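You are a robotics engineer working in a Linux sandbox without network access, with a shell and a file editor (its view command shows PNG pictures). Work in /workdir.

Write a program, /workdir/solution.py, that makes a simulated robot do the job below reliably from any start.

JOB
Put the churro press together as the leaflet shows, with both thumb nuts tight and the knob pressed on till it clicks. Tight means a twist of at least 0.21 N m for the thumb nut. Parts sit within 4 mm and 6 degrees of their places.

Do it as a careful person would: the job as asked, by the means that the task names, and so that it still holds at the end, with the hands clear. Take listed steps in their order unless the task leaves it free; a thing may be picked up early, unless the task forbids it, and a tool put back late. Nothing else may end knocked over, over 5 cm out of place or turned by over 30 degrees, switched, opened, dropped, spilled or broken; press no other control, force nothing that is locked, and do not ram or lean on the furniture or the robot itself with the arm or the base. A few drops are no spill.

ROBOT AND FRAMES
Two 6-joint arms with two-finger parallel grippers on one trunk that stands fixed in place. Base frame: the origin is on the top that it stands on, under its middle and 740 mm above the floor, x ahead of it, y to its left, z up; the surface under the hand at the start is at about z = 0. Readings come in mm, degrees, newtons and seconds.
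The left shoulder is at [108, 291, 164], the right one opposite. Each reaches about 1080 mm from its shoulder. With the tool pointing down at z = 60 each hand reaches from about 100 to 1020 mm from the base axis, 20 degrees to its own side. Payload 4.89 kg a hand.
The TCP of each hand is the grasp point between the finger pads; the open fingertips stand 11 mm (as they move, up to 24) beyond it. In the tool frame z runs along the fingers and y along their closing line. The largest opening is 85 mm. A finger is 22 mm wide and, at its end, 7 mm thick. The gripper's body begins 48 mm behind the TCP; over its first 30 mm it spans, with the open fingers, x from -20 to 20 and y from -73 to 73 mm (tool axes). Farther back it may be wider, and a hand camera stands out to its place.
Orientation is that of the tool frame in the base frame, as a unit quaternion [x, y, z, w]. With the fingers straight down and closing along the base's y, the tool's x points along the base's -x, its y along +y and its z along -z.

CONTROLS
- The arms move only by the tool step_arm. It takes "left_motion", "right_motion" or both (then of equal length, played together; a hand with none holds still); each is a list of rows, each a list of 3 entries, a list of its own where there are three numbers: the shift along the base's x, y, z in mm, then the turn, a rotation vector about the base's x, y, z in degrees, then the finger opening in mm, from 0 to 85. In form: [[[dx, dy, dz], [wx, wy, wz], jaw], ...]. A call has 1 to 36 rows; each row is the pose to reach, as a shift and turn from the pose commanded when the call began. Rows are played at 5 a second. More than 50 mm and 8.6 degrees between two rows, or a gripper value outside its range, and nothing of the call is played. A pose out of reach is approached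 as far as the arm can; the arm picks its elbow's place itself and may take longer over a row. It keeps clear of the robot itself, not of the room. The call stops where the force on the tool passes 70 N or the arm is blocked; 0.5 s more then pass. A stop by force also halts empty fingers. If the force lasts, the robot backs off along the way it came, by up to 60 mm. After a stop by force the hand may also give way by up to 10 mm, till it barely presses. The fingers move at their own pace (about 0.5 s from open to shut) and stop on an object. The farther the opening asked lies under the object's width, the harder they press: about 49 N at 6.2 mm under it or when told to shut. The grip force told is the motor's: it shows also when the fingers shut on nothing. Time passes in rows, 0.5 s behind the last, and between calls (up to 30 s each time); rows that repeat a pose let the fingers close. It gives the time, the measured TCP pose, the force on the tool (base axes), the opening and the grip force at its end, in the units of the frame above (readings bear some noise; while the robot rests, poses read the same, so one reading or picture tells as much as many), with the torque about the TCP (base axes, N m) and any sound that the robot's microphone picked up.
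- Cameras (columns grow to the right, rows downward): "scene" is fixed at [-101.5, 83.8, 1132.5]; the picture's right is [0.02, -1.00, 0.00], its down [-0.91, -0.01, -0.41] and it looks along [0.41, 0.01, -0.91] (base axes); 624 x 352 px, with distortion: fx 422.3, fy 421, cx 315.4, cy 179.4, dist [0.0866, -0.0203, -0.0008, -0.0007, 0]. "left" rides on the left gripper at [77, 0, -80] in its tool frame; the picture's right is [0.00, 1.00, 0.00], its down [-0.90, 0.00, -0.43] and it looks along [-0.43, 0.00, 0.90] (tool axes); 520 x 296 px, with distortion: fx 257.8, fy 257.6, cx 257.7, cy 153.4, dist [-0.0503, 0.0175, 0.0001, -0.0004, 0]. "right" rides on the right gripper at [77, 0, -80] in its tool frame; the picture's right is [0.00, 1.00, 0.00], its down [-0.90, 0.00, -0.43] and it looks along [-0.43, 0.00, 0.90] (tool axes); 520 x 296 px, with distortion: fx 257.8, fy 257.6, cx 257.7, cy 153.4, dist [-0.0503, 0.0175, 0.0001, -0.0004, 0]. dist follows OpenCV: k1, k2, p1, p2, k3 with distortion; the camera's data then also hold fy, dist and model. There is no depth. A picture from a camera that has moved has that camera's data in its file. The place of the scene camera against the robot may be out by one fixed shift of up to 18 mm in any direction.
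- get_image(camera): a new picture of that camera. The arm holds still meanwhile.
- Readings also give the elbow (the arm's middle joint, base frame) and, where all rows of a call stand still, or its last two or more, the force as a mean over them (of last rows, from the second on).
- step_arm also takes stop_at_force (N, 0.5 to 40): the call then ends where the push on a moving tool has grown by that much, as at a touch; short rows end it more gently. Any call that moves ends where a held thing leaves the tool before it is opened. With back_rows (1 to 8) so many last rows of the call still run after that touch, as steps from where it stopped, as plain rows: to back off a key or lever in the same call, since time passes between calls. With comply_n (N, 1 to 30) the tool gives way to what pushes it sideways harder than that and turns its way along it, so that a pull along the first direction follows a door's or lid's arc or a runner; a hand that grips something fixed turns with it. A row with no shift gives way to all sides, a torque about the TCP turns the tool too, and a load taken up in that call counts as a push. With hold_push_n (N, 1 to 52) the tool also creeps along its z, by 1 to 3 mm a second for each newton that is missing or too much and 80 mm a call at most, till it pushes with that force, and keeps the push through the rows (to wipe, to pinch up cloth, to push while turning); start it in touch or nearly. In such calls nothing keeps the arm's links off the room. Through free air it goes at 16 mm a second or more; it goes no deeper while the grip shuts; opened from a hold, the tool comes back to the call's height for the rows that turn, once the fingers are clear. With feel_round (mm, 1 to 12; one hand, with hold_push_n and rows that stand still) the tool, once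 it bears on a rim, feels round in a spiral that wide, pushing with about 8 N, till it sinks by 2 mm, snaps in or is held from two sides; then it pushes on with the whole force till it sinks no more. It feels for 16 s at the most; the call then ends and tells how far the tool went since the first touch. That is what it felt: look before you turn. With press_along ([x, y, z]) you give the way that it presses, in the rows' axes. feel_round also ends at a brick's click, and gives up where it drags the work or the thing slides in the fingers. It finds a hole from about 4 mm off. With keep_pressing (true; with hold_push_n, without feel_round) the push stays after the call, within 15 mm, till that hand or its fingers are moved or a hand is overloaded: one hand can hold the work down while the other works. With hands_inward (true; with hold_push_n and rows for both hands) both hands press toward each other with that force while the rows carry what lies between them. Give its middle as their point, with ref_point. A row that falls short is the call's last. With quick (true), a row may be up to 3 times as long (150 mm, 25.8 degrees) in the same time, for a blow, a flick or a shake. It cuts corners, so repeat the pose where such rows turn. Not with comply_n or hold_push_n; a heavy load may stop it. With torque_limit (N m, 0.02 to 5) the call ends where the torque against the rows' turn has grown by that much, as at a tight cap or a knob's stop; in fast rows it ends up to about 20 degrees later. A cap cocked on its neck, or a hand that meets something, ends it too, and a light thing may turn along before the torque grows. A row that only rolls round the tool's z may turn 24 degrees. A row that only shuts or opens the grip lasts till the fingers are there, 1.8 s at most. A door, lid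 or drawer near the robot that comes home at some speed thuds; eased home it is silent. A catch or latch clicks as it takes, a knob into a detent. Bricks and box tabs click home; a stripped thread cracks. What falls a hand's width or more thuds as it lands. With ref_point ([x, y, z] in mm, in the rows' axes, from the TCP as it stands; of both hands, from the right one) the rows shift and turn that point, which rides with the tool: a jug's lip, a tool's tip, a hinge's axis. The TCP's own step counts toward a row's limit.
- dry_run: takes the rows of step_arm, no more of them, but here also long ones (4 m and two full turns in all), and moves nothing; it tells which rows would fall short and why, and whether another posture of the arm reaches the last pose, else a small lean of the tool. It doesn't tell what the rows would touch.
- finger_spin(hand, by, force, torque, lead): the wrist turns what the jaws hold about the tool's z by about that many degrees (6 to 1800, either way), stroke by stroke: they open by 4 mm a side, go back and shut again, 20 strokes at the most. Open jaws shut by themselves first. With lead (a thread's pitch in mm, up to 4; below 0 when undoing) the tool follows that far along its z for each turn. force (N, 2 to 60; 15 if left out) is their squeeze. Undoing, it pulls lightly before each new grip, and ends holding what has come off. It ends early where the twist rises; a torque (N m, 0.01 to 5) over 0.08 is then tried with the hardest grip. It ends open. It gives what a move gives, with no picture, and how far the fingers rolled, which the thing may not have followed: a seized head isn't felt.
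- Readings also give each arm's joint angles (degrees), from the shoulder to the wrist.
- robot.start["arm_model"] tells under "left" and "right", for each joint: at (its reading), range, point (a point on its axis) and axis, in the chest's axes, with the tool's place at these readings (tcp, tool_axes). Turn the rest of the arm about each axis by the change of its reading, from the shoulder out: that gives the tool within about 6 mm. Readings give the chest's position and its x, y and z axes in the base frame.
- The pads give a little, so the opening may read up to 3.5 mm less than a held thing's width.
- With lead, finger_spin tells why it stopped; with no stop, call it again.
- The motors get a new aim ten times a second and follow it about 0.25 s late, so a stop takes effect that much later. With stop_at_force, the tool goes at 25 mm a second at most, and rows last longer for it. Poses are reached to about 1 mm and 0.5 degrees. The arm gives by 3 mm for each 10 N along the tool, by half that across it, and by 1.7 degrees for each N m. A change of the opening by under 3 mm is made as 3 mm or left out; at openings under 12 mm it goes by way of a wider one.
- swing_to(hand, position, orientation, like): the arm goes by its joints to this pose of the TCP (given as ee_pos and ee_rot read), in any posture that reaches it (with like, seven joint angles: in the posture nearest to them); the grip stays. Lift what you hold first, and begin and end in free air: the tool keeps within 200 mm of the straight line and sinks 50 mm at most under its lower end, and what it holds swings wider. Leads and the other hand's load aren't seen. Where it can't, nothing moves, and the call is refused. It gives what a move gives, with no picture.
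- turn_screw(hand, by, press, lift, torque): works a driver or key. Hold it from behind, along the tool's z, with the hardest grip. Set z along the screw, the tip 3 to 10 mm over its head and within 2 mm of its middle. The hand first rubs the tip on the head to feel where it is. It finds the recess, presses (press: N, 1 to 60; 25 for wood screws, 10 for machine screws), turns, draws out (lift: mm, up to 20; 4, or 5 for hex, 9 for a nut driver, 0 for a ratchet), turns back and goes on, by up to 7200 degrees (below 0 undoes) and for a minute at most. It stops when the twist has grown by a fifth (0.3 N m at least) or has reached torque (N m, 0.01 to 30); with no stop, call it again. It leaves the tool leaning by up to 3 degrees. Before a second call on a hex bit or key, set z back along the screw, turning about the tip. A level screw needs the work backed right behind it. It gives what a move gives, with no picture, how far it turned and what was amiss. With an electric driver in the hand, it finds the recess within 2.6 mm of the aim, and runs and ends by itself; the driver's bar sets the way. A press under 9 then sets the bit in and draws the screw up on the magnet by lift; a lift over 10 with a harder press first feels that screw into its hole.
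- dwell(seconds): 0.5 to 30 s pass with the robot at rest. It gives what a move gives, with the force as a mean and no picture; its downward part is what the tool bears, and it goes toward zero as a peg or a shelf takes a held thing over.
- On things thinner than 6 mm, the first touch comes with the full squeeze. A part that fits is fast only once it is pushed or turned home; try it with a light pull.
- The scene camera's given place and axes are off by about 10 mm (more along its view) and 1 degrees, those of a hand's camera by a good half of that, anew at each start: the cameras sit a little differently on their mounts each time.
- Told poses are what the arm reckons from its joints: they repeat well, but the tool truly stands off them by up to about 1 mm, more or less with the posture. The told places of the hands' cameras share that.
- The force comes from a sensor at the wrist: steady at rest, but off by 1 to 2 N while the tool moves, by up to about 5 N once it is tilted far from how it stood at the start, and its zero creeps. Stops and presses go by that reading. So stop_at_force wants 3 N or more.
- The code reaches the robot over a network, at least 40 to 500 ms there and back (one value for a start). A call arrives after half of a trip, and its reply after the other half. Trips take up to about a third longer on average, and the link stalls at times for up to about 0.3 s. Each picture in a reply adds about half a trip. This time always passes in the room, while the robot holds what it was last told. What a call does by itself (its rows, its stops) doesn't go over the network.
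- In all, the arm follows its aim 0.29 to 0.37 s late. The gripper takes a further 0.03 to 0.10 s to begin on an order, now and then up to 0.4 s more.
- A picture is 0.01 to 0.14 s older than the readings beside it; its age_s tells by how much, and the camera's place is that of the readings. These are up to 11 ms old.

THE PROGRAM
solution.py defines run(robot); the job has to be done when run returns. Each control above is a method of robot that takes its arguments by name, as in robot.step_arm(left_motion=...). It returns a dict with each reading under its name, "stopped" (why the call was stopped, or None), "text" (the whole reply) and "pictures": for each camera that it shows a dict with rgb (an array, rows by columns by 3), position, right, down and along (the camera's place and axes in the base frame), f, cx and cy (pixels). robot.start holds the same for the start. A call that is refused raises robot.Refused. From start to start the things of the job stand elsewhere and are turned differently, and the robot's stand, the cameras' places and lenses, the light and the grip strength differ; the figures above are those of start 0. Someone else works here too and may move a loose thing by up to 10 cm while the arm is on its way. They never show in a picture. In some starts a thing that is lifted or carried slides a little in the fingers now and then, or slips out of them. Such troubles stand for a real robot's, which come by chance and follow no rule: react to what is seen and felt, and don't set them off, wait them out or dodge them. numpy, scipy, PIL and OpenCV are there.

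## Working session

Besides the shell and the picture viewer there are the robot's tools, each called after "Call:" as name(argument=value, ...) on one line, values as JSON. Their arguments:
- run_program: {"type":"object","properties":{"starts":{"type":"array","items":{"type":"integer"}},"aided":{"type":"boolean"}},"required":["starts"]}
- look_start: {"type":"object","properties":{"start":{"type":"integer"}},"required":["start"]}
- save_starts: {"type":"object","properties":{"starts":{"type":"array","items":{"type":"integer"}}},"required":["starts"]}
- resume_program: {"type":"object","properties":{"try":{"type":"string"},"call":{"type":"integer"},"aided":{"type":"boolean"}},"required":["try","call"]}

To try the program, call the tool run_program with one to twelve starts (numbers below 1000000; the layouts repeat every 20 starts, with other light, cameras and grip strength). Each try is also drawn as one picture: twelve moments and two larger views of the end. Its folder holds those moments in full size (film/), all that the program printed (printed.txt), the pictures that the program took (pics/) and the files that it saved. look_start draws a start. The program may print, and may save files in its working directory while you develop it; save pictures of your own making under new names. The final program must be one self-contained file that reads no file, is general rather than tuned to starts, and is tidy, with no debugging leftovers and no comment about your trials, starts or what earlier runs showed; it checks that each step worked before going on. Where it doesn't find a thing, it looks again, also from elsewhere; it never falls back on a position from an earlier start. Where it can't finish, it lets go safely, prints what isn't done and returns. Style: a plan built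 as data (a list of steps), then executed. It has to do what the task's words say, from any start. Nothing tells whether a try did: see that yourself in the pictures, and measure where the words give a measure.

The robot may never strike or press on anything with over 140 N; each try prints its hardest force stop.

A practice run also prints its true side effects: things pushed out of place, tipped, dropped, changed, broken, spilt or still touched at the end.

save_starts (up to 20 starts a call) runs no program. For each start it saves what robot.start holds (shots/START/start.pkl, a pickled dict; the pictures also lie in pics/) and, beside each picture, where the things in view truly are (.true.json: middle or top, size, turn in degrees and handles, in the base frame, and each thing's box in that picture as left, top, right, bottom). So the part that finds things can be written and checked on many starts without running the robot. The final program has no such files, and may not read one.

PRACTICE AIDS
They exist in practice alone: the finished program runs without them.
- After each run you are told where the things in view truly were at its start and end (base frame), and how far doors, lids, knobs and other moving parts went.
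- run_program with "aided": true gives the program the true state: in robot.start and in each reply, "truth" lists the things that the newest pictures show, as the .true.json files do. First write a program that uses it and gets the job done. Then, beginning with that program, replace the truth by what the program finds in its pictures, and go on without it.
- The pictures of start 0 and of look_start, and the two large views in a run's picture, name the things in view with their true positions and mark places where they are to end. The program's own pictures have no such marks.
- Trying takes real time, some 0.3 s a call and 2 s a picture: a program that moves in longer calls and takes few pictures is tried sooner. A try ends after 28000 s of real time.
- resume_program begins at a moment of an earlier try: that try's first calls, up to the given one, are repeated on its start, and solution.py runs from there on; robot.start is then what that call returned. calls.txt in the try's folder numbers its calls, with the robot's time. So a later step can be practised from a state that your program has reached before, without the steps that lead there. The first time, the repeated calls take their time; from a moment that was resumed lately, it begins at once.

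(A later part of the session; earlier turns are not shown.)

```bash
cd /workdir/dev; wc -l src/*.py; ls; cat src/30_arms.py
```

```text
  291 src/10_shapes.py
  237 src/20_vision.py
  129 src/25_overlay.py
  201 src/30_arms.py
  165 src/40_cell.py
  179 src/45_scout.py
  283 src/50_hands.py
  259 src/60_job.py
 1744 total
__pycache__
all.py
ba0.py
build.py
corr0.pkl
d10.py
d11.py
d12.py
d2.py
d3.py
d4.py
d5.py
d6.py
d7.py
d8.py
d9.py
data.py
dims.py
dims2.py
dims3.py
dims4.py
drop.txt
drops.py
dry.pkl
e1.py
e2.py
ed.py
ex1.py
ex2.py
ex3.py
ex4.py
ex5.py
exlib.py
fixdata.py
lib0.py
lib1.py
load.py
m16.py
mk_layouts.py
mock.py
mockall.sh
mont.py
prof.py
rect.py
s5.py
shots.py
spy.txt
src
src_v0
src_v1
state0.pkl
t1.py
t2.py
t3.py
t4.py
t5.py
t6.py
t7.py
t8.py
t9.py
tr.py
w1.py


# ---------------------------------------------------------------- arms

FLIP = pose(turn=(0, 180, 0))       # from a hand's frame (z up, camera behind its x) to its tool frame
UPPER_ARM, FOREARM, WRIST_OFFSET, WRIST_LINK, TOOL_LENGTH = 425, 392, 134, 100, 242
MAST = Shape(tubes=[(0, 0, 50, 0, 0, 140), (-55, 0, 35, 0, 0, 1200)])


def hand_pose(spot):
    """A spot is (x, y, z, yaw, pitch, roll) of the TCP; with no pitch and roll the fingers point down."""
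    return upright(*spot[:4]) @ pose(turn=(0, -spot[4], 0)) @ pose(turn=(spot[5], 0, 0))


def spot_of(frame, near_yaw):
    pitch, roll = np.arctan2(frame[2, 0], norm(frame[2, 1:3])), np.arctan2(frame[2, 1], frame[2, 2])
    return np.r_[frame[:3, 3], near_yaw + wrapped(bearing(frame[:, 0]) - near_yaw), np.degrees([pitch, roll])]


def raised(spot, by):
    return spot + (0, 0, by, 0, 0, 0)


def at_height(spot, z):
    return raised(spot, z - spot[2])


@cache
def gripper_balls(jaw):
    """Balls (x, y, z, radius) in the hand's frame that cover the gripper and its camera."""
    tip, half = -fingertip(jaw), jaw / 2
    balls = [(0, 0, 122, 39), (-83, 0, 92, 21), (-55, 0, 108, 11), (42, 0, 94, 17), (42, 0, 112, 17)]
    for side in (-1, 1):
        balls += [(x, side * (half + 3.5), tip + z, 4.5) for x in (-7, 0, 7) for z in (4, 12, 22, 32)]
        balls += [(x, side * (half + 9), tip + z, 6) for x in (-4, 4) for z in (18, 30)]
        balls += [(x, side * y, z, 11) for x in (-6, 6) for y, z in
                  ((half + 6, tip + 48), (half + 18, tip + 48), (half / 2 + 36, tip + 70), (55, tip + 93))]
        balls += [(0, side * y, z, 20) for y, z in ((12, 68), (22, 84))]
    return np.array(balls, float)


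def hull_balls(kind, frame):
    return np.insert(moved(frame, kind.hull()), 3, 0, axis=1)


def laden_balls(kind, grip):
    """The gripper with a thing in its jaws; grip is the thing's pose in the hand's frame."""
    return np.vstack([gripper_balls(kind.width), hull_balls(kind, grip)])


def placed(spot, balls):
    return np.c_[moved(hand_pose(spot), balls[:, :3]), balls[:, 3]]


def lowest(balls):
    return (balls[:, 2] - balls[:, 3]).min()


def beads(start, end, radius):
    count = int(norm(end - start) / (0.8 * radius)) + 2
    return np.c_[np.linspace(start, end, count), np.full(count, radius)]


def gap_between(balls, others):
    return (cdist(balls[:, :3], others[:, :3]) - balls[:, 3:] - others[:, 3]).min()


def gap_to(balls, solids):
    """The least gap between the balls and the (shape, pose) pairs."""
    gaps = [shape.gaps(moved(inv(frame), balls[:, :3])) - balls[:, 3] for shape, frame in solids]
    return np.min(gaps, initial=1000)


def through(spots, stride=40.0):
    """The spots, a stride apart at most, on straight lines from the first of the given ones through the rest."""
    path = []
    for start, end in zip(spots, spots[1:]):
        count = int(np.ceil(max(1, norm((end - start)[:3]) / stride, abs(end - start)[3:].sum() / 8)))
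        path += list(np.linspace(start, end, count + 1)[1:])
    return path


class Arm:
    """One arm: where its links stand at a spot, and the calls that move it."""

    def __init__(self, robot, hand):
        self.robot, self.hand, self.reading = robot, hand, robot.start
        self.side = 1 if hand == "left" else -1
        self.base = np.add(robot.start["chest position"], robot.start["arm_model"][hand]["point"][0])
        self.jaw = min(85.0, self.width())
        self.spot = self.spot_for(self.measured())
        self.settled = False                # whether a picture's data have confirmed the spot
        self.stand = None                   # the stand's pose as this arm reckons it, once it has looked closely
        self.load = self.grip = None        # the thing in the jaws, and its pose in the hand's frame
        self.sounds = []                    # what the microphone picked up during its moves

    def read(self, name):
        return np.array(self.reading[f"{self.hand}_{name}"], float)

    def width(self):
        return float(self.read("grip_width"))

    def measured(self):
        return pose(self.read("ee_pos"), Rotation.from_quat(self.read("ee_rot")).as_rotvec(degrees=True)) @ FLIP

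    def balls(self):
        return laden_balls(self.load.kind, self.grip) if self.load else gripper_balls(self.jaw)

    def heading(self, frame):
        """The direction of the arm's plane with the hand at this pose."""
        reach = (moved(frame, (0, 0, TOOL_LENGTH)) - self.base)[:2]
        return bearing(reach) + self.side * np.degrees(np.arcsin(min(1.0, WRIST_OFFSET / norm(reach))))

    def spot_for(self, frame):
        return spot_of(frame, self.heading(frame))

    def polar(self, spot):
        """A spot as (heading, the wrist's reach, z, yaw from the heading, pitch, roll)."""
        frame = hand_pose(spot)
        heading = self.heading(frame)
        reach = (moved(frame, (0, 0, TOOL_LENGTH)) - self.base) @ upright(0, 0, 0, heading)[:3, 0]
        return np.r_[heading, reach, spot[2], spot[3] - heading, spot[4:]]

    def cartesian(self, polar):
        heading, reach, z, yaw = polar[:4]
        wrist = moved(upright(*self.base, heading), (reach, -self.side * WRIST_OFFSET, 0))
        spot = np.r_[wrist[:2], z, heading + yaw, polar[4:]]
        spot[:2] -= TOOL_LENGTH * hand_pose(spot)[:2, 2]
        return spot

    def sweep(self, polars):
        """The spots on a way through these polar places, which swings round the arm's base."""
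        path = [self.cartesian(polars[0])]
        for start, end in zip(polars, polars[1:]):
            turn, reach, rise, yaw, pitch, roll = end - start
            length = norm((np.radians(turn) * (max(start[1], end[1]) + 60), reach, rise)) + 4.3 * abs(pitch)
            count = int(np.ceil(max(1, length / 38, (abs(turn + yaw) + abs(pitch) + abs(roll)) / 7.9)))
            path += [self.cartesian(polar) for polar in np.linspace(start, end, count + 1)[1:]]
        return path

    def shoulder(self, heading):
        return beads(self.base, moved(upright(*self.base, heading), (0, -150 * self.side, 0)), 62)

    def links(self, spot):
        """Per link from the foot to the gripper, balls that cover it; None where the arm can't take the spot."""
        frame = hand_pose(spot)
        wrist, heading = moved(frame, (0, 0, TOOL_LENGTH)), self.heading(frame)
        ahead, up = upright(0, 0, 0, heading)[:3, 0], np.array([0, 0, 1.0])
        inward = self.side * np.array([ahead[1], -ahead[0], 0])
        link = self.side * unit(np.cross(frame[:3, 2], inward))
        knuckle = wrist - WRIST_LINK * link
        reach = knuckle - WRIST_OFFSET * inward - self.base
        span = norm(reach)
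        twist = max(abs(spot[3] - heading), abs(bearing(link @ frame[:3, :3])))
        if twist > 168 or reach @ ahead < 40 or not 135 < span < UPPER_ARM + FOREARM - 12:
            return None
        rise = np.arctan2(reach[2], reach @ ahead) + np.arccos(
            (UPPER_ARM ** 2 + span ** 2 - FOREARM ** 2) / (2 * UPPER_ARM * span))
        elbow = self.base + UPPER_ARM * (np.cos(rise) * ahead + np.sin(rise) * up)
        return [beads(self.base * (1, 1, 0), self.base, 66), self.shoulder(heading),
                beads(self.base + 138 * inward, elbow + 138 * inward, 50),
                beads(elbow + 150 * inward, elbow + 10 * inward, 62), beads(elbow, self.base + reach, 44),
                beads(self.base + reach, knuckle, 46), beads(knuckle, wrist, 46),
                beads(wrist, moved(frame, (0, 0, 150)), 44)]

    def body(self, spot, hand_balls):
        return np.vstack([*(self.links(spot) or ()), placed(spot, hand_balls)])

    def play(self, path, jaw=None, retreating=False, **stop_at):
        """Runs through the spots, a row each; tells whether the stop that was asked for came."""
        self.jaw = self.jaw if jaw is None else float(jaw)
        for first in range(0, len(path), 36):
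            start, spots = self.spot, path[first:first + 36]
            turns = Rotation.from_matrix([(hand_pose(spot) @ inv(hand_pose(start)))[:3, :3] for spot in spots])
            rows = [[(spot - start)[:3].tolist(), turn.tolist(), self.jaw]
                    for spot, turn in zip(spots, turns.as_rotvec(degrees=True))]
            self.reading = self.robot.step_arm(**{f"{self.hand}_motion": rows}, **stop_at)
            self.spot = spots[-1].copy()
            self.sounds += [self.reading["heard"]] if "heard" in self.reading else []
            stop, short = self.reading["stopped"] or "", "out of reach" in self.reading["text"]
            if "row's line" in stop and np.allclose(at_height(self.spot, start[2]), start):
                self.spot[2] = self.measured()[2, 3]
            elif stop or short:
                self.spot, self.settled = self.spot_for(self.measured()), False
            if self.load and abs(self.width() - self.load.kind.width) > 4:
                raise Setback(f"the {self.load.kind.name} slipped out of the fingers")
            if "blocked" in stop and not retreating:
                passed = [start, *spots[:norm(np.subtract(spots, self.spot), axis=1).argmin()]]
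                self.play(through([self.spot, *passed[:-4:-1]]), retreating=True)
            if short or stop and "asked" not in stop:
                raise Setback(f"the {self.hand} arm " + (stop or "fell short"))
            if stop:
                return True
        return False

    def feel_to(self, spot, force=6.0, stride=5.0):
        """Goes slowly to the spot; tells whether it touched something first."""
        return self.play(through([self.spot, spot], stride), stop_at_force=force)

    def set_jaw(self, jaw):
        self.play([self.spot] * 2, jaw)
```

```bash
cd /workdir/dev; cat src/40_cell.py
```

```text
# ---------------------------------------------------------------- the work cell: what stands where, and ways round it

CORNER = Shape(boxes=[((-2000, 435, 0), (2000, 2000, 2000)), ((745, -2000, 0), (2000, 2000, 2000))])
SIDES = Shape(boxes=[CORNER.boxes[1], ((-2000, -2000, 0), (-745, 2000, 2000))])
TABLE = (640, 430)      # half its size, about the stand and in the stand's axes
LOOK_HEIGHT = 235       # of the TCP: the fingers stay over all loose parts
CEILING = 480
BERTH = 50              # a part is raised this far from the stand


@dataclass(eq=False)
class Thing:
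    kind: Shape
    frame: np.ndarray = None        # None while it is held or missing
    last_seen: np.ndarray = None    # where to look first when it is missing
    fastened: bool = False          # screwed tight or clicked on
    fixed: bool = False             # seen to be home on the press

    def top(self):
        return moved(self.frame, self.kind.hull())[:, 2].max()


class Cell:
    """Keeps track of the things and the arms, and moves the arms clear of them and of each other."""

    def __init__(self, robot):
        self.robot = robot
        self.arms = [Arm(robot, hand) for hand in MOUNTS]
        self.stand, self.leaflet = Thing(STAND, fixed=True), Thing(LEAFLET)
        self.parts = [Thing(kind) for kind in (NOZZLE, BARREL, PLUNGER, YOKE, NUT, NUT, KNOB)]
        self.loose = [Thing(RING), *self.parts]
        self.things = [self.stand, self.leaflet, *self.loose]

    def other(self, arm):
        return self.arms[arm is self.arms[0]]

    def solids(self, ignoring=()):
        return [(thing.kind, thing.frame) for thing in self.things if thing.frame is not None and thing not in ignoring]

    def room(self):
        """The mast, and the walls as far as they are known: one is behind the leaflet and one to its right."""
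        if self.stand.frame is None:
            return [(MAST, np.eye(4))]
        if self.leaflet.frame is None:
            return [(MAST, np.eye(4)), (SIDES, self.stand.frame)]
        behind = moved(inv(self.stand.frame), self.leaflet.frame[:3, 3])[1] > 0
        return [(MAST, np.eye(4)), (CORNER, self.stand.frame @ upright(0, 0, 0, 0 if behind else 180))]

    def clearance(self, arm, spot, hand_balls, ignoring=(), floor=0):
        """The gap between the arm and the things; -inf where it can't be or meets the floor, the room or itself."""
        links, hand = arm.links(spot), placed(spot, hand_balls)
        if links is None or lowest(hand) < floor or lowest(np.vstack(links[4:])) < 15:
            return -np.inf
        balls = np.vstack([np.vstack(links[1:]) + (0, 0, 0, 8), hand])
        firm = min(gap_between(hand, np.vstack(links[:5])) - 25,
                   gap_between(np.vstack(links[5:]), np.vstack(links[:3])) - 33, gap_to(balls, self.room()) + 4)
        return min(firm + 2, gap_to(balls, self.solids(ignoring))) if firm > 0 else -np.inf

    def column_gap(self, arm, spot, hand_balls, ignoring=()):
        """The least clearance on the way straight down to the spot."""
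        gaps = [self.clearance(arm, spot, hand_balls, ignoring)]
        for rise in (20, 45, 75, 110, 150):
            if gaps[-1] > 0 and arm.links(raised(spot, rise)) is not None:
                gaps.append(self.clearance(arm, raised(spot, rise), hand_balls, ignoring))
        return min(gaps)

    def route(self, arm, start, goal, hand_balls, ignoring=(), avoid=None):
        """The lowest clear way from over the start to over the goal, or None; avoid is the other arm's body."""
        def lifted(spot, height):
            while height > spot[2] and arm.links(at_height(spot, height)) is None:
                height -= 15
            return at_height(spot, max(height, spot[2]))

        def gap(spot):
            if avoid is not None and gap_between(arm.body(spot, hand_balls), avoid) < least_apart:
                return -np.inf
            return self.clearance(arm, spot, hand_balls, ignoring, floor=20)

        headings = np.linspace(arm.polar(start)[0], arm.polar(goal)[0], 25)
        enough = min(20, gap_to(np.vstack([arm.shoulder(heading) for heading in headings]), self.solids(ignoring)) - 9)
        best, found = 2, None
        if enough < best:
            return None
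        least_apart = 0 if avoid is None else min(30, gap_between(arm.body(start, hand_balls), avoid) - 3)
        for height in np.arange(min(start[2], goal[2]), max(CEILING, start[2], goal[2]) + 1, 25):
            first, last = (arm.polar(lifted(spot, height)) for spot in (start, goal))
            for reach, shares in ((0, ()), (300, (0.5,)), (480, (0.5,)), (300, (0, 1)), (200, (0, 1))):
                middle = [first + share * (last - first) for share in shares]
                middle = [np.r_[polar[0], reach, height, polar[3:]] for polar in middle]
                path, least = arm.sweep([first, *middle, last]), np.inf
                if all((least := min(least, gap(spot))) > best for spot in [path[0], *path[:0:-1]]):
                    best, found = least + 2, through([start, *path])
                    if least >= enough:
                        return found
        return found

    def kept_low(self, arm, path):
        """The same way, rising only shortly before it must: a part that slips out falls no farther than need be."""
        def cramped(spot):
            from_press = gap_to(hull_balls(arm.load.kind, hand_pose(spot) @ arm.grip), [(STAND, self.stand.frame)])
            return from_press < BERTH * (path[-1][2] > 150) or self.clearance(arm, spot, arm.balls(), floor=20) < 18

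        level = [spot for spot, before in zip(path, [arm.spot, *path]) if norm(at_height(spot - before, 0)) > 0.01]
        lowered = [arm.spot]
        for index, spot in enumerate(level):
            z = lowered[-1][2]
            while z < spot[2] and any(cramped(at_height(ahead, z)) for ahead in [lowered[-1], *level[index:index + 2]]):
                z = min(z + 20, spot[2])
            lowered += [at_height(lowered[-1], z)] * int(z > lowered[-1][2]) + [at_height(spot, z)]
        return lowered

    def parking(self, arm, spots, hand_balls, ignoring=()):
        """The way, empty if need be, by which the other arm gets clear of these spots; None if there is none."""
        other = self.other(arm)
        swept = np.vstack([arm.body(spot, hand_balls) for spot in spots])
        swept = swept[np.unique(np.rint(swept / 12), axis=0, return_index=True)[1]]
        here, now = other.polar(other.spot), gap_between(other.body(other.spot, other.balls()), swept)
        if now > 45:
            return []
        places = []
        for turn, reach, z in grid(spread(105, 15), (180, 300, 430, 580), (360, 500)):
            spot = other.cartesian(np.r_[here[0] + turn, reach, z, np.clip(here[3], -150, 150), 0, 0])
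            if other.side * (here[0] + turn) > -60 and self.clearance(other, spot, other.balls(), ignoring) > 12:
                apart = gap_between(other.body(spot, other.balls()), swept)
                if apart > max(25, now + 5):
                    places.append((abs(turn) / 5 - min(apart, 100), spot))
        for _, spot in sorted(places, key=lambda place: place[0])[:20]:
            path = self.route(other, other.spot, spot, other.balls(), ignoring, arm.body(arm.spot, arm.balls()))
            if path:
                return path + through([path[-1], spot])
        return [] if now > 25 else None

    def travel(self, arm, goal, onward=()):
        """Moves the arm to the goal, with the other one out of the way, also of the spots that come next."""
        path = self.route(arm, arm.spot, goal, arm.balls())
        if path and arm.load:
            path = self.kept_low(arm, path)
            path = through([*path, at_height(goal, max(goal[2], path[-1][2]))], 30)
        parking = path and self.parking(arm, [*path, *through([path[-1], goal]), *onward], arm.balls())
        if parking is None:
            raise Setback(f"the {arm.hand} arm has no clear way")
        self.other(arm).play(parking)
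        arm.play(path)
        if path[-1][2] > goal[2] + 0.1 and arm.feel_to(goal):
            raise Setback(f"the {arm.hand} hand touched something on its way down")

    def back_off(self, arm, least=0):
        """Raises the hand slowly till it is clear of the things, and at least so high if it can."""
        spot = raised(arm.spot, 35)
        while spot[2] < 420 and arm.links(raised(spot, 10)) is not None and (
                gap_to(placed(spot, arm.balls()), self.solids()) < 12
                or spot[2] < least and self.clearance(arm, raised(spot, 10), arm.balls()) > 3):
            spot = raised(spot, 10)
        if arm.feel_to(spot, force=12):
            raise Setback(f"the {arm.hand} hand caught on something as it rose")

    def drawn_back(self, arm, heading, reach, yaw):
        """A polar place high over the table, as near to this reach as leaves the elbow clear of the walls."""
        for reach in range(reach, 520, 20):
            elbow = arm.links(arm.cartesian(np.r_[heading, reach, 440, 0, 0, 0]))[3]
            if gap_to(elbow, self.room()) > 15 and (self.stand.frame is not None or abs(elbow[:, 1]).max() < 530):
                break
        return np.r_[heading, reach, 440, yaw, 0, 0]
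```

```bash
cd /workdir/dev; cat src/45_scout.py; cat src/50_hands.py
```

```text
# ---------------------------------------------------------------- looking for things

class Scout(Cell):
    """Finds the things with the hand cameras, and finds them again when they have moved or fallen."""

    def __init__(self, robot):
        super().__init__(robot)
        self.mount_errors = {hand: np.zeros(6) for hand in MOUNTS}
        self.decoys = []        # (kind, place) where a closer look did not bear a sighting out

    def look(self, arm):
        """Takes a picture; its camera data tell the hand's pose more finely than the readings do."""
        picture = self.robot.get_image(camera=arm.hand)["pictures"][arm.hand]
        other = self.other(arm)
        balls = np.vstack([*(arm.links(arm.spot) or ()), other.body(other.spot, other.balls())])
        view = View(picture, arm.hand, arm.width(), self.mount_errors, Shape(tubes=MAST.tubes, balls=balls))
        arm.spot = arm.spot + (spot_of(view.tool @ FLIP, arm.spot[3]) - arm.spot) * (0.4 if arm.settled else 1)
        arm.settled = True
        return view

    def look_from(self, arm, spots):
        """Yields pictures from those of the spots that the arm can get to."""
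        for spot in spots:
            if self.column_gap(arm, spot, arm.balls()) > 6:
                with suppress(Setback):
                    self.travel(arm, spot)
                    yield self.look(arm)

    @staticmethod
    def aimed(arm, point, distance, yaw, pitch):
        """The spot from which the camera looks at the point; the yaw counts from the arm's heading."""
        frame = hand_pose((0, 0, 0, arm.heading(pose(point)) + yaw, pitch, 0))
        frame[:3, 3] = point - moved(frame @ FLIP @ MOUNTS[arm.hand], (0, 0, distance))
        return arm.spot_for(frame)

    def handiest(self, point):
        return sorted(self.arms, key=lambda arm: abs(norm((point - arm.base)[:2]) - 450) + 100 * (arm.stand is None))

    def close_views(self, point, distance, blockers):
        """Up to three pictures of a place from different sides."""
        views, sides = [], []
        for farther, arm, yaw in product((0, 90), self.handiest(point), (-110, 0, 110, 155, 55, -55, -155)):
            spot = self.aimed(arm, point, distance + farther, yaw, 0 if farther else 10)
            eye = (hand_pose(spot) @ FLIP @ MOUNTS[arm.hand])[:3, 3]
            hidden = any(shape.hides(moved(inv(at), [point]), moved(inv(at), eye), 3) for shape, at in blockers)
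            if len(views) < 3 and not hidden and all(abs(wrapped(spot[3] - side)) > 40 for side in sides):
                for view in self.look_from(arm, [spot]):
                    views.append(view)
                    sides.append(spot[3])
        return views

    def lookouts(self, near):
        """Batches of pictures: of the given place first, then all round from more and more places."""
        for arm in self.handiest(near) if near is not None else ():
            yield self.look_from(arm, [self.aimed(arm, near * (1, 1, 0), 420, yaw, 0) for yaw in (-90, 0, 90)])
        headings = [arm.polar(arm.spot)[0] for arm in self.arms]
        for reach, heading in ((260, None), (460, None), (400, -30), (400, 25), (300, -60)):
            views = []
            for arm, present in zip(self.arms, headings):
                place = present if heading is None else arm.side * heading, reach
                yaws = spread(150, 75) * (1 if arm.polar(arm.spot)[3] < 0 else -1)
                views += self.look_from(arm, [arm.cartesian(self.drawn_back(arm, *place, yaw)) for yaw in yaws])
            yield views

    def missing(self):
        return [thing for thing in self.loose if thing.frame is None and thing not in [arm.load for arm in self.arms]]

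    def plausible(self, kind, match):
        """Whether a match is over the table and not within something else."""
        middle = kind.middle(match.frame)
        return (match.count > 15 and (abs(moved(inv(self.stand.frame), middle)[:2]) < TABLE).all()
                and gap_to(np.array([[*middle, 0]]), self.solids()) > 4)

    def survey(self):
        """The first look round. The arms draw back without swinging, as their shoulders might meet a tall part."""
        for arm in self.arms:
            start = arm.polar(raised(arm.spot, 50))
            arm.play(through([arm.spot, *arm.sweep([start, self.drawn_back(arm, start[0], 260, start[3])])]), 85)
        views = []
        for batch in self.lookouts(None):
            views += batch
            if self.stand.frame is None:
                self.find_stand(views)
            if self.stand.frame is not None:
                self.find_standing(views)
            if not set(self.parts) & set(self.missing()):
                break
        if self.stand.frame is None:
            raise GiveUp("the press's stand was not found")
        for part in self.parts:
            if part.frame is None:
                self.search(part)

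    def find_stand(self, views):
        """Finds the stand, and by it and the fingers how the cameras sit on their mounts."""
        by_hand = {view.hand: [other for other in views if other.hand == view.hand] for view in views}
        for own in by_hand.values():
            calibrate_roughly(own[:5])
        for frame in Overlay(views, [], 2.0).peaks(STAND, np.arange(0, 180, 5), 4):
            fits = {hand: calibrate(own, frame) for hand, own in by_hand.items()}
            fits = {hand: fit for hand, fit in fits.items() if fit[1].merit > 0.48 and fit[1].count > 250}
            if fits:
                self.mount_errors.update({hand: error for hand, (error, _) in fits.items()})
                self.stand.frame = max((match for _, match in fits.values()), key=lambda match: match.count).frame
                return

    def find_standing(self, views):
        """Finds the leaflet and the things that stand upright; the clearest matches claim their places first."""
        if self.leaflet.frame is None:
            self.leaflet.frame = find_leaflet(views, Overlay(views, self.solids(), 1.2), self.stand.frame)
        overlay = Overlay(views, self.solids(), 1.2)
        sightings = [(kind, match) for kind in dict.fromkeys(thing.kind for thing in self.missing())
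                     for match in standing(views, overlay, kind, self.solids())]
        for kind, match in sorted(sightings, key=lambda sighting: -sighting[1].merit):
            wanted = [thing for thing in self.missing() if thing.kind is kind]
            if wanted and match.merit > 0.4 and self.plausible(kind, match):
                wanted[0].frame = match.frame

    def lose(self, thing, near):
        thing.frame, thing.last_seen, thing.fixed = None, np.array(near[:3]), False

    def search(self, thing):
        """Looks for a missing thing, however it may lie, till it is found or no place to look from is left."""
        views, near = [], thing.last_seen
        for batch in map(list, self.lookouts(near)):
            views = views[-6:] + batch
            if batch:
                self.find_knocked(views)
                self.find_lying(thing, views)
            if thing.frame is not None:
                return
        thing.last_seen = None

    def find_knocked(self, views):
        """Finds again the things that are plainly no longer where they were."""
        for thing in self.loose:
            if thing.frame is not None and not thing.fixed:
                match = recognise(views, thing.kind, thing.frame, self.solids([thing]), 4.5)
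                if match.count > 60 and match.merit < 0.25:
                    self.lose(thing, thing.frame[:3, 3])
                    self.find_lying(thing, views)

    def find_lying(self, thing, views):
        """Looks closely at the likeliest sightings of a missing thing, till one is borne out."""
        def promise(match):
            middle = kind.middle(match.frame)
            letdowns = sum(other is kind and norm(place - middle) < 15 for other, place in self.decoys)
            away = 0 if thing.last_seen is None else norm((middle - thing.last_seen)[:2])
            return (match.merit - 0.15 - 0.13 * letdowns) * np.sqrt(match.count) / (1 + away / 400)

        kind, solids = thing.kind, self.solids()
        matches = [match for match in lying(views, Overlay(views, solids, 1.2), kind, solids)
                   if self.plausible(kind, match) and promise(match) > 1]
        for match in sorted(matches, key=promise, reverse=True)[:3]:
            thing.frame, middle = match.frame, kind.middle(match.frame)
            close = self.close_views(middle, 205 + kind.height / 2, solids)
            if close:
                match = propped(close, kind, identify(close, kind, middle, solids, (0.1, 0.3, 0.3)), solids)
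            thing.frame = None
            if match.merit > 0.38 and self.plausible(kind, match):
                floor = PLATE[2] * (abs(moved(inv(self.stand.frame), middle)[:2]) < PLATE[:2]).all()
                thing.frame = pose((0, 0, max(0, floor - lowest(hull_balls(kind, match.frame))))) @ match.frame
                return
            self.decoys.append((kind, middle))

    def calibrate_closely(self, arm):
        """Looks at the stand from all round, for the accuracy that setting parts into it takes."""
        point, views = moved(self.stand.frame, (0, 0, 90)), []
        distance = 310 if any(part.kind is PLUNGER and part.fixed for part in self.parts) else 265
        for looks in (((-100, 0), (-20, -20), (30, 10), (110, -10), (0, 0)), ((60, 0), (-60, 10), (150, 0), (-140, 0))):
            views += self.look_from(arm, [self.aimed(arm, point, distance, *look) for look in looks])
            if len(views) > 3:
                error, match = calibrate(views, self.stand.frame, self.solids([self.stand]))
                if match.merit > 0.45:
                    self.mount_errors[arm.hand], arm.stand = error, match.frame
                    return
        raise Setback(f"the {arm.hand} camera gave no clear picture of the stand")


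# ---------------------------------------------------------------- taking things and putting them down

LIFT = 45       # a part is carried at least so high, which is over all the low ones
PUSH = 70       # how far a thing is pushed at a time
SLANTS = (0, *range(-175, 180, 10))


@dataclass
class Errand:
    """How to take a thing and where to bring it."""
    arm: Arm
    turn: float             # of the hand round the thing
    slant: float
    jaw: float              # the opening on the way down
    goal: np.ndarray = None     # the thing's pose at the end
    parking: list = ()          # the other arm's way out

    def grasp(self, thing):
        return self.arm.spot_for(thing.frame @ upright(0, 0, 0, self.turn) @ thing.kind.hold(self.slant))


def wide_jaw(kind):
    return min(85, kind.width + 24)


def firm_jaw(kind):
    return max(0, kind.width - 9) if kind.width > 20 else 0


def workable(spot):
    """Whether a hand at this spot points down steeply enough, with its jaws level."""
    return -66 < spot[4] < 52 and abs(spot[5]) < 6


@cache
def leaving(kind, slant):
    """The most upright rest in which a hand with this slant and no yaw can leave a thing, or None."""
    for rest, turn in product(kind.rests(), (0, 180)):
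        frame = upright(0, 0, 0, turn) @ rest @ upright(0, 0, 0, turn)
        spot = spot_of(frame @ kind.hold(slant), 0)
        if workable(spot) and lowest(placed(spot, gripper_balls(wide_jaw(kind)))) > 0:
            return frame
    return None


class Porter(Scout):
    """Plans errands, picks things up and puts them down."""

    def __init__(self, robot):
        super().__init__(robot)
        self.failed = []        # (arm, spot) that the arm set out for in vain
        self.awkward = []       # (thing, place) from where it had to be moved

    def failures(self, arm, spot):
        return sum(other is arm and abs(place - spot).max() < 22 for other, place in self.failed)

    def free_places(self, thing, arm, slant, ignoring):
        """The ways for the arm to leave the thing on a free place of the table, as (its pose, the hand's spots)."""
        kind, rest = thing.kind, leaving(thing.kind, slant)
        if rest is None:
            return
        righting = [other for other in SLANTS
                    if leaving(kind, other) is not None and lean_of(leaving(kind, other)) < lean_of(rest) - 5]
        opened = gripper_balls(wide_jaw(kind))
        here = (arm.spot if arm.load else thing.frame[:3, 3])[:2]
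        points = moved(self.stand.frame, grid(spread(360, 40), spread(240, 40), [8]))
        solids = [*self.solids([thing]), *self.room()]
        free = np.min([shape.gaps(moved(inv(frame), points)) for shape, frame in solids], axis=0) - kind.extent(rest)
        from_arms = cdist(points[:, :2], [each.base[:2] for each in self.arms])
        good = ((free > 15) & (from_arms.min(1) > 290) & (from_arms.max(1) < 780) & (points[:, 0] > 120)
                & (norm(points - self.stand.frame[:3, 3], axis=1) > 165))
        cost = norm(points[:, :2] - here, axis=1) - 4 * np.minimum(free, 80) - 10 * np.minimum(free, 40)
        cost += sum(300 * (norm(points[:, :2] - place, axis=1) < 60) for each, place in self.awkward if each is thing)
        for point in points[good][np.argsort(cost[good])]:
            for yaw in (0, 60, -60, 120, -120):
                goal = upright(*point[:2], 0, arm.heading(pose(point)) + yaw) @ rest
                spot = arm.spot_for(goal @ kind.hold(slant))
                if (not self.failures(arm, spot) and self.column_gap(arm, spot, opened, [thing, *ignoring]) > 12
                        and (not righting or self.grasps(Thing(kind, goal), righting, [thing, *ignoring], 10))):
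                    yield goal, [raised(spot, 30), spot]
                    break

    def look_spot(self, thing, errand, ignoring=()):
        """From where the hand checks on a thing before it goes down to it."""
        grasp = errand.grasp(thing)
        for z in np.arange(max(LOOK_HEIGHT, thing.top() + 70), grasp[2], -10):
            if self.clearance(errand.arm, at_height(grasp, z), gripper_balls(errand.jaw), [thing, *ignoring]) > 3:
                return at_height(grasp, z)
        return grasp

    def grasps(self, thing, slants, ignoring, least_gap=1.5):
        """Errands, as yet without a goal, for all the ways to take a thing; the most promising come first."""
        kind, options = thing.kind, []
        for arm, slant, turn in product(self.arms, slants, range(0, 360, 15 if kind.round else 180)):
            errand, rest = Errand(arm, turn, slant, wide_jaw(kind)), leaving(kind, slant)
            grasp = errand.grasp(thing)
            if rest is not None and workable(grasp) and self.failures(arm, grasp) < 2:
                gap = self.column_gap(arm, grasp, gripper_balls(errand.jaw), [thing, *ignoring])
                if gap > least_gap:
                    _, reach, _, yaw, pitch, roll = arm.polar(grasp)
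                    awkward = max(abs(pitch), lean_of(rest @ kind.hold(slant))) + 3 * abs(roll)
                    options.append((lean_of(rest) + awkward + abs(yaw) / 30 + abs(reach - 420) / 40 - min(gap, 25)
                                    + 6 * (arm.stand is None) + 30 * self.failures(arm, grasp), errand))
        return [errand for _, errand in sorted(options, key=lambda option: option[0])]

    def plan(self, thing, slants, destinations, ignoring=()):
        """The best errand that takes the thing to one of the destinations, or None."""
        tries, unheeded = Counter(), [thing, *ignoring]
        for errand in self.grasps(thing, slants, ignoring):
            arm, grasp, opened = errand.arm, errand.grasp(thing), gripper_balls(errand.jaw)
            family, laden = (arm, round(errand.slant / 30)), laden_balls(thing.kind, inv(thing.kind.hold(errand.slant)))
            tries[family] += 1
            if tries[family] > 8:
                continue
            approach = self.route(arm, arm.spot, self.look_spot(thing, errand, ignoring), opened, ignoring)
            for errand.goal, spots in islice(destinations(arm, errand.slant, unheeded), 4) if approach else ():
                carry = self.route(arm, raised(grasp, LIFT), spots[0], laden, unheeded)
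                if carry:
                    way = approach + through([approach[-1], grasp, *carry, *spots])
                    errand.parking = self.parking(arm, way, opened, ignoring)
                    if errand.parking is not None:
                        return errand
                    tries[family] += 2
        return None

    def plan_aside(self, thing, ignoring=()):
        return self.plan(thing, SLANTS, partial(self.free_places, thing), ignoring)

    def sight(self, arm, thing, doubt):
        """Looks whether the thing is still at its place, and refines that; a slanted hand may not see it."""
        match = recognise([self.look(arm)], thing.kind, thing.frame, self.solids([thing]), doubt)
        if match.count > 20 and match.merit < 0.35:
            self.decoys.append((thing.kind, thing.kind.middle(thing.frame)))
            self.lose(thing, thing.kind.middle(thing.frame))
            raise Setback(f"the {thing.kind.name} is not where it was")
        if match.count > 20:
            thing.frame = match.frame

    def grasp(self, thing, errand):
        """Goes down to a thing, looking on the way, and shuts the fingers on it."""
        arm, kind, grasp = errand.arm, thing.kind, errand.grasp(thing)
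        self.failed.append((arm, grasp))
        self.other(arm).play(errand.parking)
        arm.set_jaw(errand.jaw)
        self.travel(arm, self.look_spot(thing, errand), [grasp])
        self.sight(arm, thing, 9)
        for rise in (min(thing.top() + 10 - lowest(placed(grasp, arm.balls())), arm.spot[2] - grasp[2]), 0):
            spot = raised(errand.grasp(thing), rise)
            arm.play(through([arm.spot, at_height(spot, arm.spot[2])]))
            if arm.feel_to(spot):
                arm.play([raised(arm.spot, 1)])
            if arm.spot[2] > spot[2] + 4:
                self.lose(thing, kind.middle(thing.frame))
                raise Setback(f"the hand touched something on its way down to the {kind.name}")
            self.sight(arm, thing, 4.5)
        arm.play(through([arm.spot, at_height(errand.grasp(thing), arm.spot[2])]))
        frame = thing.frame @ upright(0, 0, 0, errand.turn)
        self.lose(thing, kind.middle(frame))
        arm.set_jaw(firm_jaw(kind))
        if abs(arm.width() - kind.width) > 3:
            raise Setback(f"the fingers missed the {kind.name}")
        self.failed.pop()
        arm.load, arm.grip = thing, inv(hand_pose(arm.spot)) @ frame

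    def lift(self, arm):
        kind = arm.load.kind
        if arm.feel_to(raised(arm.spot, LIFT), force=15):
            self.put_straight_down(arm)
            raise Setback(f"the {kind.name} is stuck")
        self.check_grip(arm)

    def check_grip(self, arm):
        """Measures how the part sits in the fingers: as before, slid down, or in any other way."""
        view, kind = self.look(arm), arm.load.kind
        hand = view.tool @ FLIP
        frame, pads = hand @ arm.grip, hand @ pose((0, 0, 10 - fingertip(kind.width)))
        level, slide = upright(*pads[:3, 3], arm.spot[3]), (kind.height - kind.grip) / 2 * (lean_of(arm.grip) < 10)
        sway = (0.7, 1.4, 0) if kind.height > 50 else (0, 0, 0)
        same, slid, free = (refine([view], kind, start, doubt, self.solids(), about) for start, doubt, about in (
            (frame, (1.4, 0.5, 1.4, *sway), pads),
            (pose((0, 0, -slide)) @ frame, (1.4, 0.5, slide + 4, *sway), level),
            (frame, (9, 0.5, 15, 0.7, 21, 0 if kind.round else 0.7), pads)))
        match, _ = max((same, 0), (slid, 2.5), (free, 8),     # a change must be borne out by so many more edge points
                       key=lambda fit: fit[0].merit * min(same.count, 2 * fit[0].count) - fit[1])
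        if match.merit < 0.3:
            raise Setback(f"the {kind.name} sits badly in the fingers")
        arm.grip = inv(hand) @ match.frame
        return view

    def let_go(self, arm):
        """Leaves the held thing where it is; unless that is upright on the table, it has to be looked for."""
        thing, frame = arm.load, arm.measured() @ arm.grip
        thing.frame, arm.load = frame, None
        try:
            arm.set_jaw(thing.kind.width + 12)
            self.back_off(arm)
        finally:
            if lean_of(frame) < 5 and abs(frame[2, 3]) < 5:
                thing.frame = upright(*frame[:2, 3], 0, bearing(frame[:, 0]))
            else:
                self.lose(thing, thing.kind.middle(frame))

    def put_down(self, arm, goal):
        """Sets the held thing gently onto the table."""
        spot = arm.spot_for(goal @ inv(arm.grip))
        self.failed.append((arm, spot))
        self.travel(arm, raised(spot, 30))
        with suppress(Setback):
            self.check_grip(arm)
        spot = arm.spot_for(goal @ inv(arm.grip))
        arm.play(through([arm.spot, at_height(spot, max(arm.spot[2], spot[2] + 10))]))
        path = through([arm.spot, raised(spot, 8)], 5) + through([raised(spot, 8), raised(spot, -30)], 1.5)
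        if not arm.play(path, stop_at_force=5):
            raise Setback("the table was not felt")
        self.failed.pop()
        self.let_go(arm)

    def put_straight_down(self, arm):
        arm.feel_to(raised(arm.spot, -10 - lowest(placed(arm.spot, arm.balls()))), stride=3)
        self.let_go(arm)

    def put_aside(self, thing, errand):
        if lean_of(thing.frame) < 5:
            self.awkward.append((thing, thing.frame[:2, 3]))
        self.grasp(thing, errand)
        self.lift(errand.arm)
        self.put_down(errand.arm, errand.goal)

    def pushes(self, thing):
        """The directions in which a thing could be pushed, those that lead to the most room first."""
        feet = Shape(tubes=[(*arm.base[:2], 150, 0, 0, 200) for arm in self.arms])
        solids, ways = [*self.solids([thing]), *self.room(), (feet, np.eye(4))], []
        hull = hull_balls(thing.kind, pose((0, 0, PLATE[2] + 2)) @ thing.frame)
        for way in np.c_[(*Shape.circle(16, 2 * np.pi), np.zeros(16))]:
            gaps = [gap_to(hull + (*way * far, 0), solids) for far in np.linspace(0, PUSH, 7)]
            if min(gaps) >= min(gaps[0], 2) - 1:
                middle = np.r_[thing.kind.middle(thing.frame) + way * PUSH, 0]
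                across = abs(way @ thing.frame[:3, 2]) * (not thing.kind.round)
                ways.append((min(gap_to(middle[None] + (0, 0, 60, 0), solids), 100) + 100 * across, way))
        return [way for _, way in sorted(ways, key=lambda way: -way[0])]

    def shove(self, thing):
        """Pushes a thing that can't be gripped into the open with shut fingers; a yoke on its edge falls flat."""
        middle, shut = thing.kind.middle(thing.frame), gripper_balls(0)
        height = 23 if not thing.kind.round and thing.top() > 28 else PLATE[2] + 3
        for way in self.pushes(thing):
            behind = next(point for point in middle - np.outer(np.arange(0, 200, 2), way)
                          if gap_to(np.array([[*point, 0]]), [(thing.kind, thing.frame)]) > 19)
            for pitch, yaw, arm in product((0, -30, 30, -55), (0, 180, 90, 270, 45, 135, 225, 315), self.arms):
                start = arm.spot_for(hand_pose((*behind, bearing(way) + yaw, pitch, 0)) @ pose((0, 0, fingertip(0))))
                start = raised(start, height - lowest(placed(start, shut)))
                stroke = through([start, start + (*way * (PUSH + 10), 0, 0, 0)], 20)
                if (not self.failures(arm, start) and self.column_gap(arm, start, shut) > 2
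                        and all(self.column_gap(arm, spot, shut, [thing]) > 2 for spot in stroke)):
                    self.failed.append((arm, start))
                    arm.set_jaw(0)
                    self.travel(arm, start, stroke)
                    self.lose(thing, middle + way * PUSH)
                    arm.feel_to(stroke[-1], force=8)
                    arm.play([arm.spot - (*way * 10, 0, 0, 0)])
                    return True
        return False

    def free_hands(self):
        """Puts down what is still held, and raises the hands."""
        for arm in self.arms:
            if arm.load and abs(arm.width() - arm.load.kind.width) > 4:
                self.lose(arm.load, arm.load.kind.middle(arm.measured() @ arm.grip))
                arm.load = None
            if arm.load:
                self.back_off(arm)
                slant = round(np.degrees(np.arctan2(-arm.grip[2, 0], arm.grip[2, 2])))
                for goal, spots in islice(self.free_places(arm.load, arm, slant, ()), 8):
                    if self.route(arm, arm.spot, spots[0], arm.balls()):
                        self.put_down(arm, goal)
                        break
                else:
                    self.put_straight_down(arm)
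            if arm.spot[2] < LOOK_HEIGHT - 10 or gap_to(placed(arm.spot, arm.balls()), self.solids()) < 12:
                arm.set_jaw(min(85, arm.width() + 12))
                self.back_off(arm, LOOK_HEIGHT)
```

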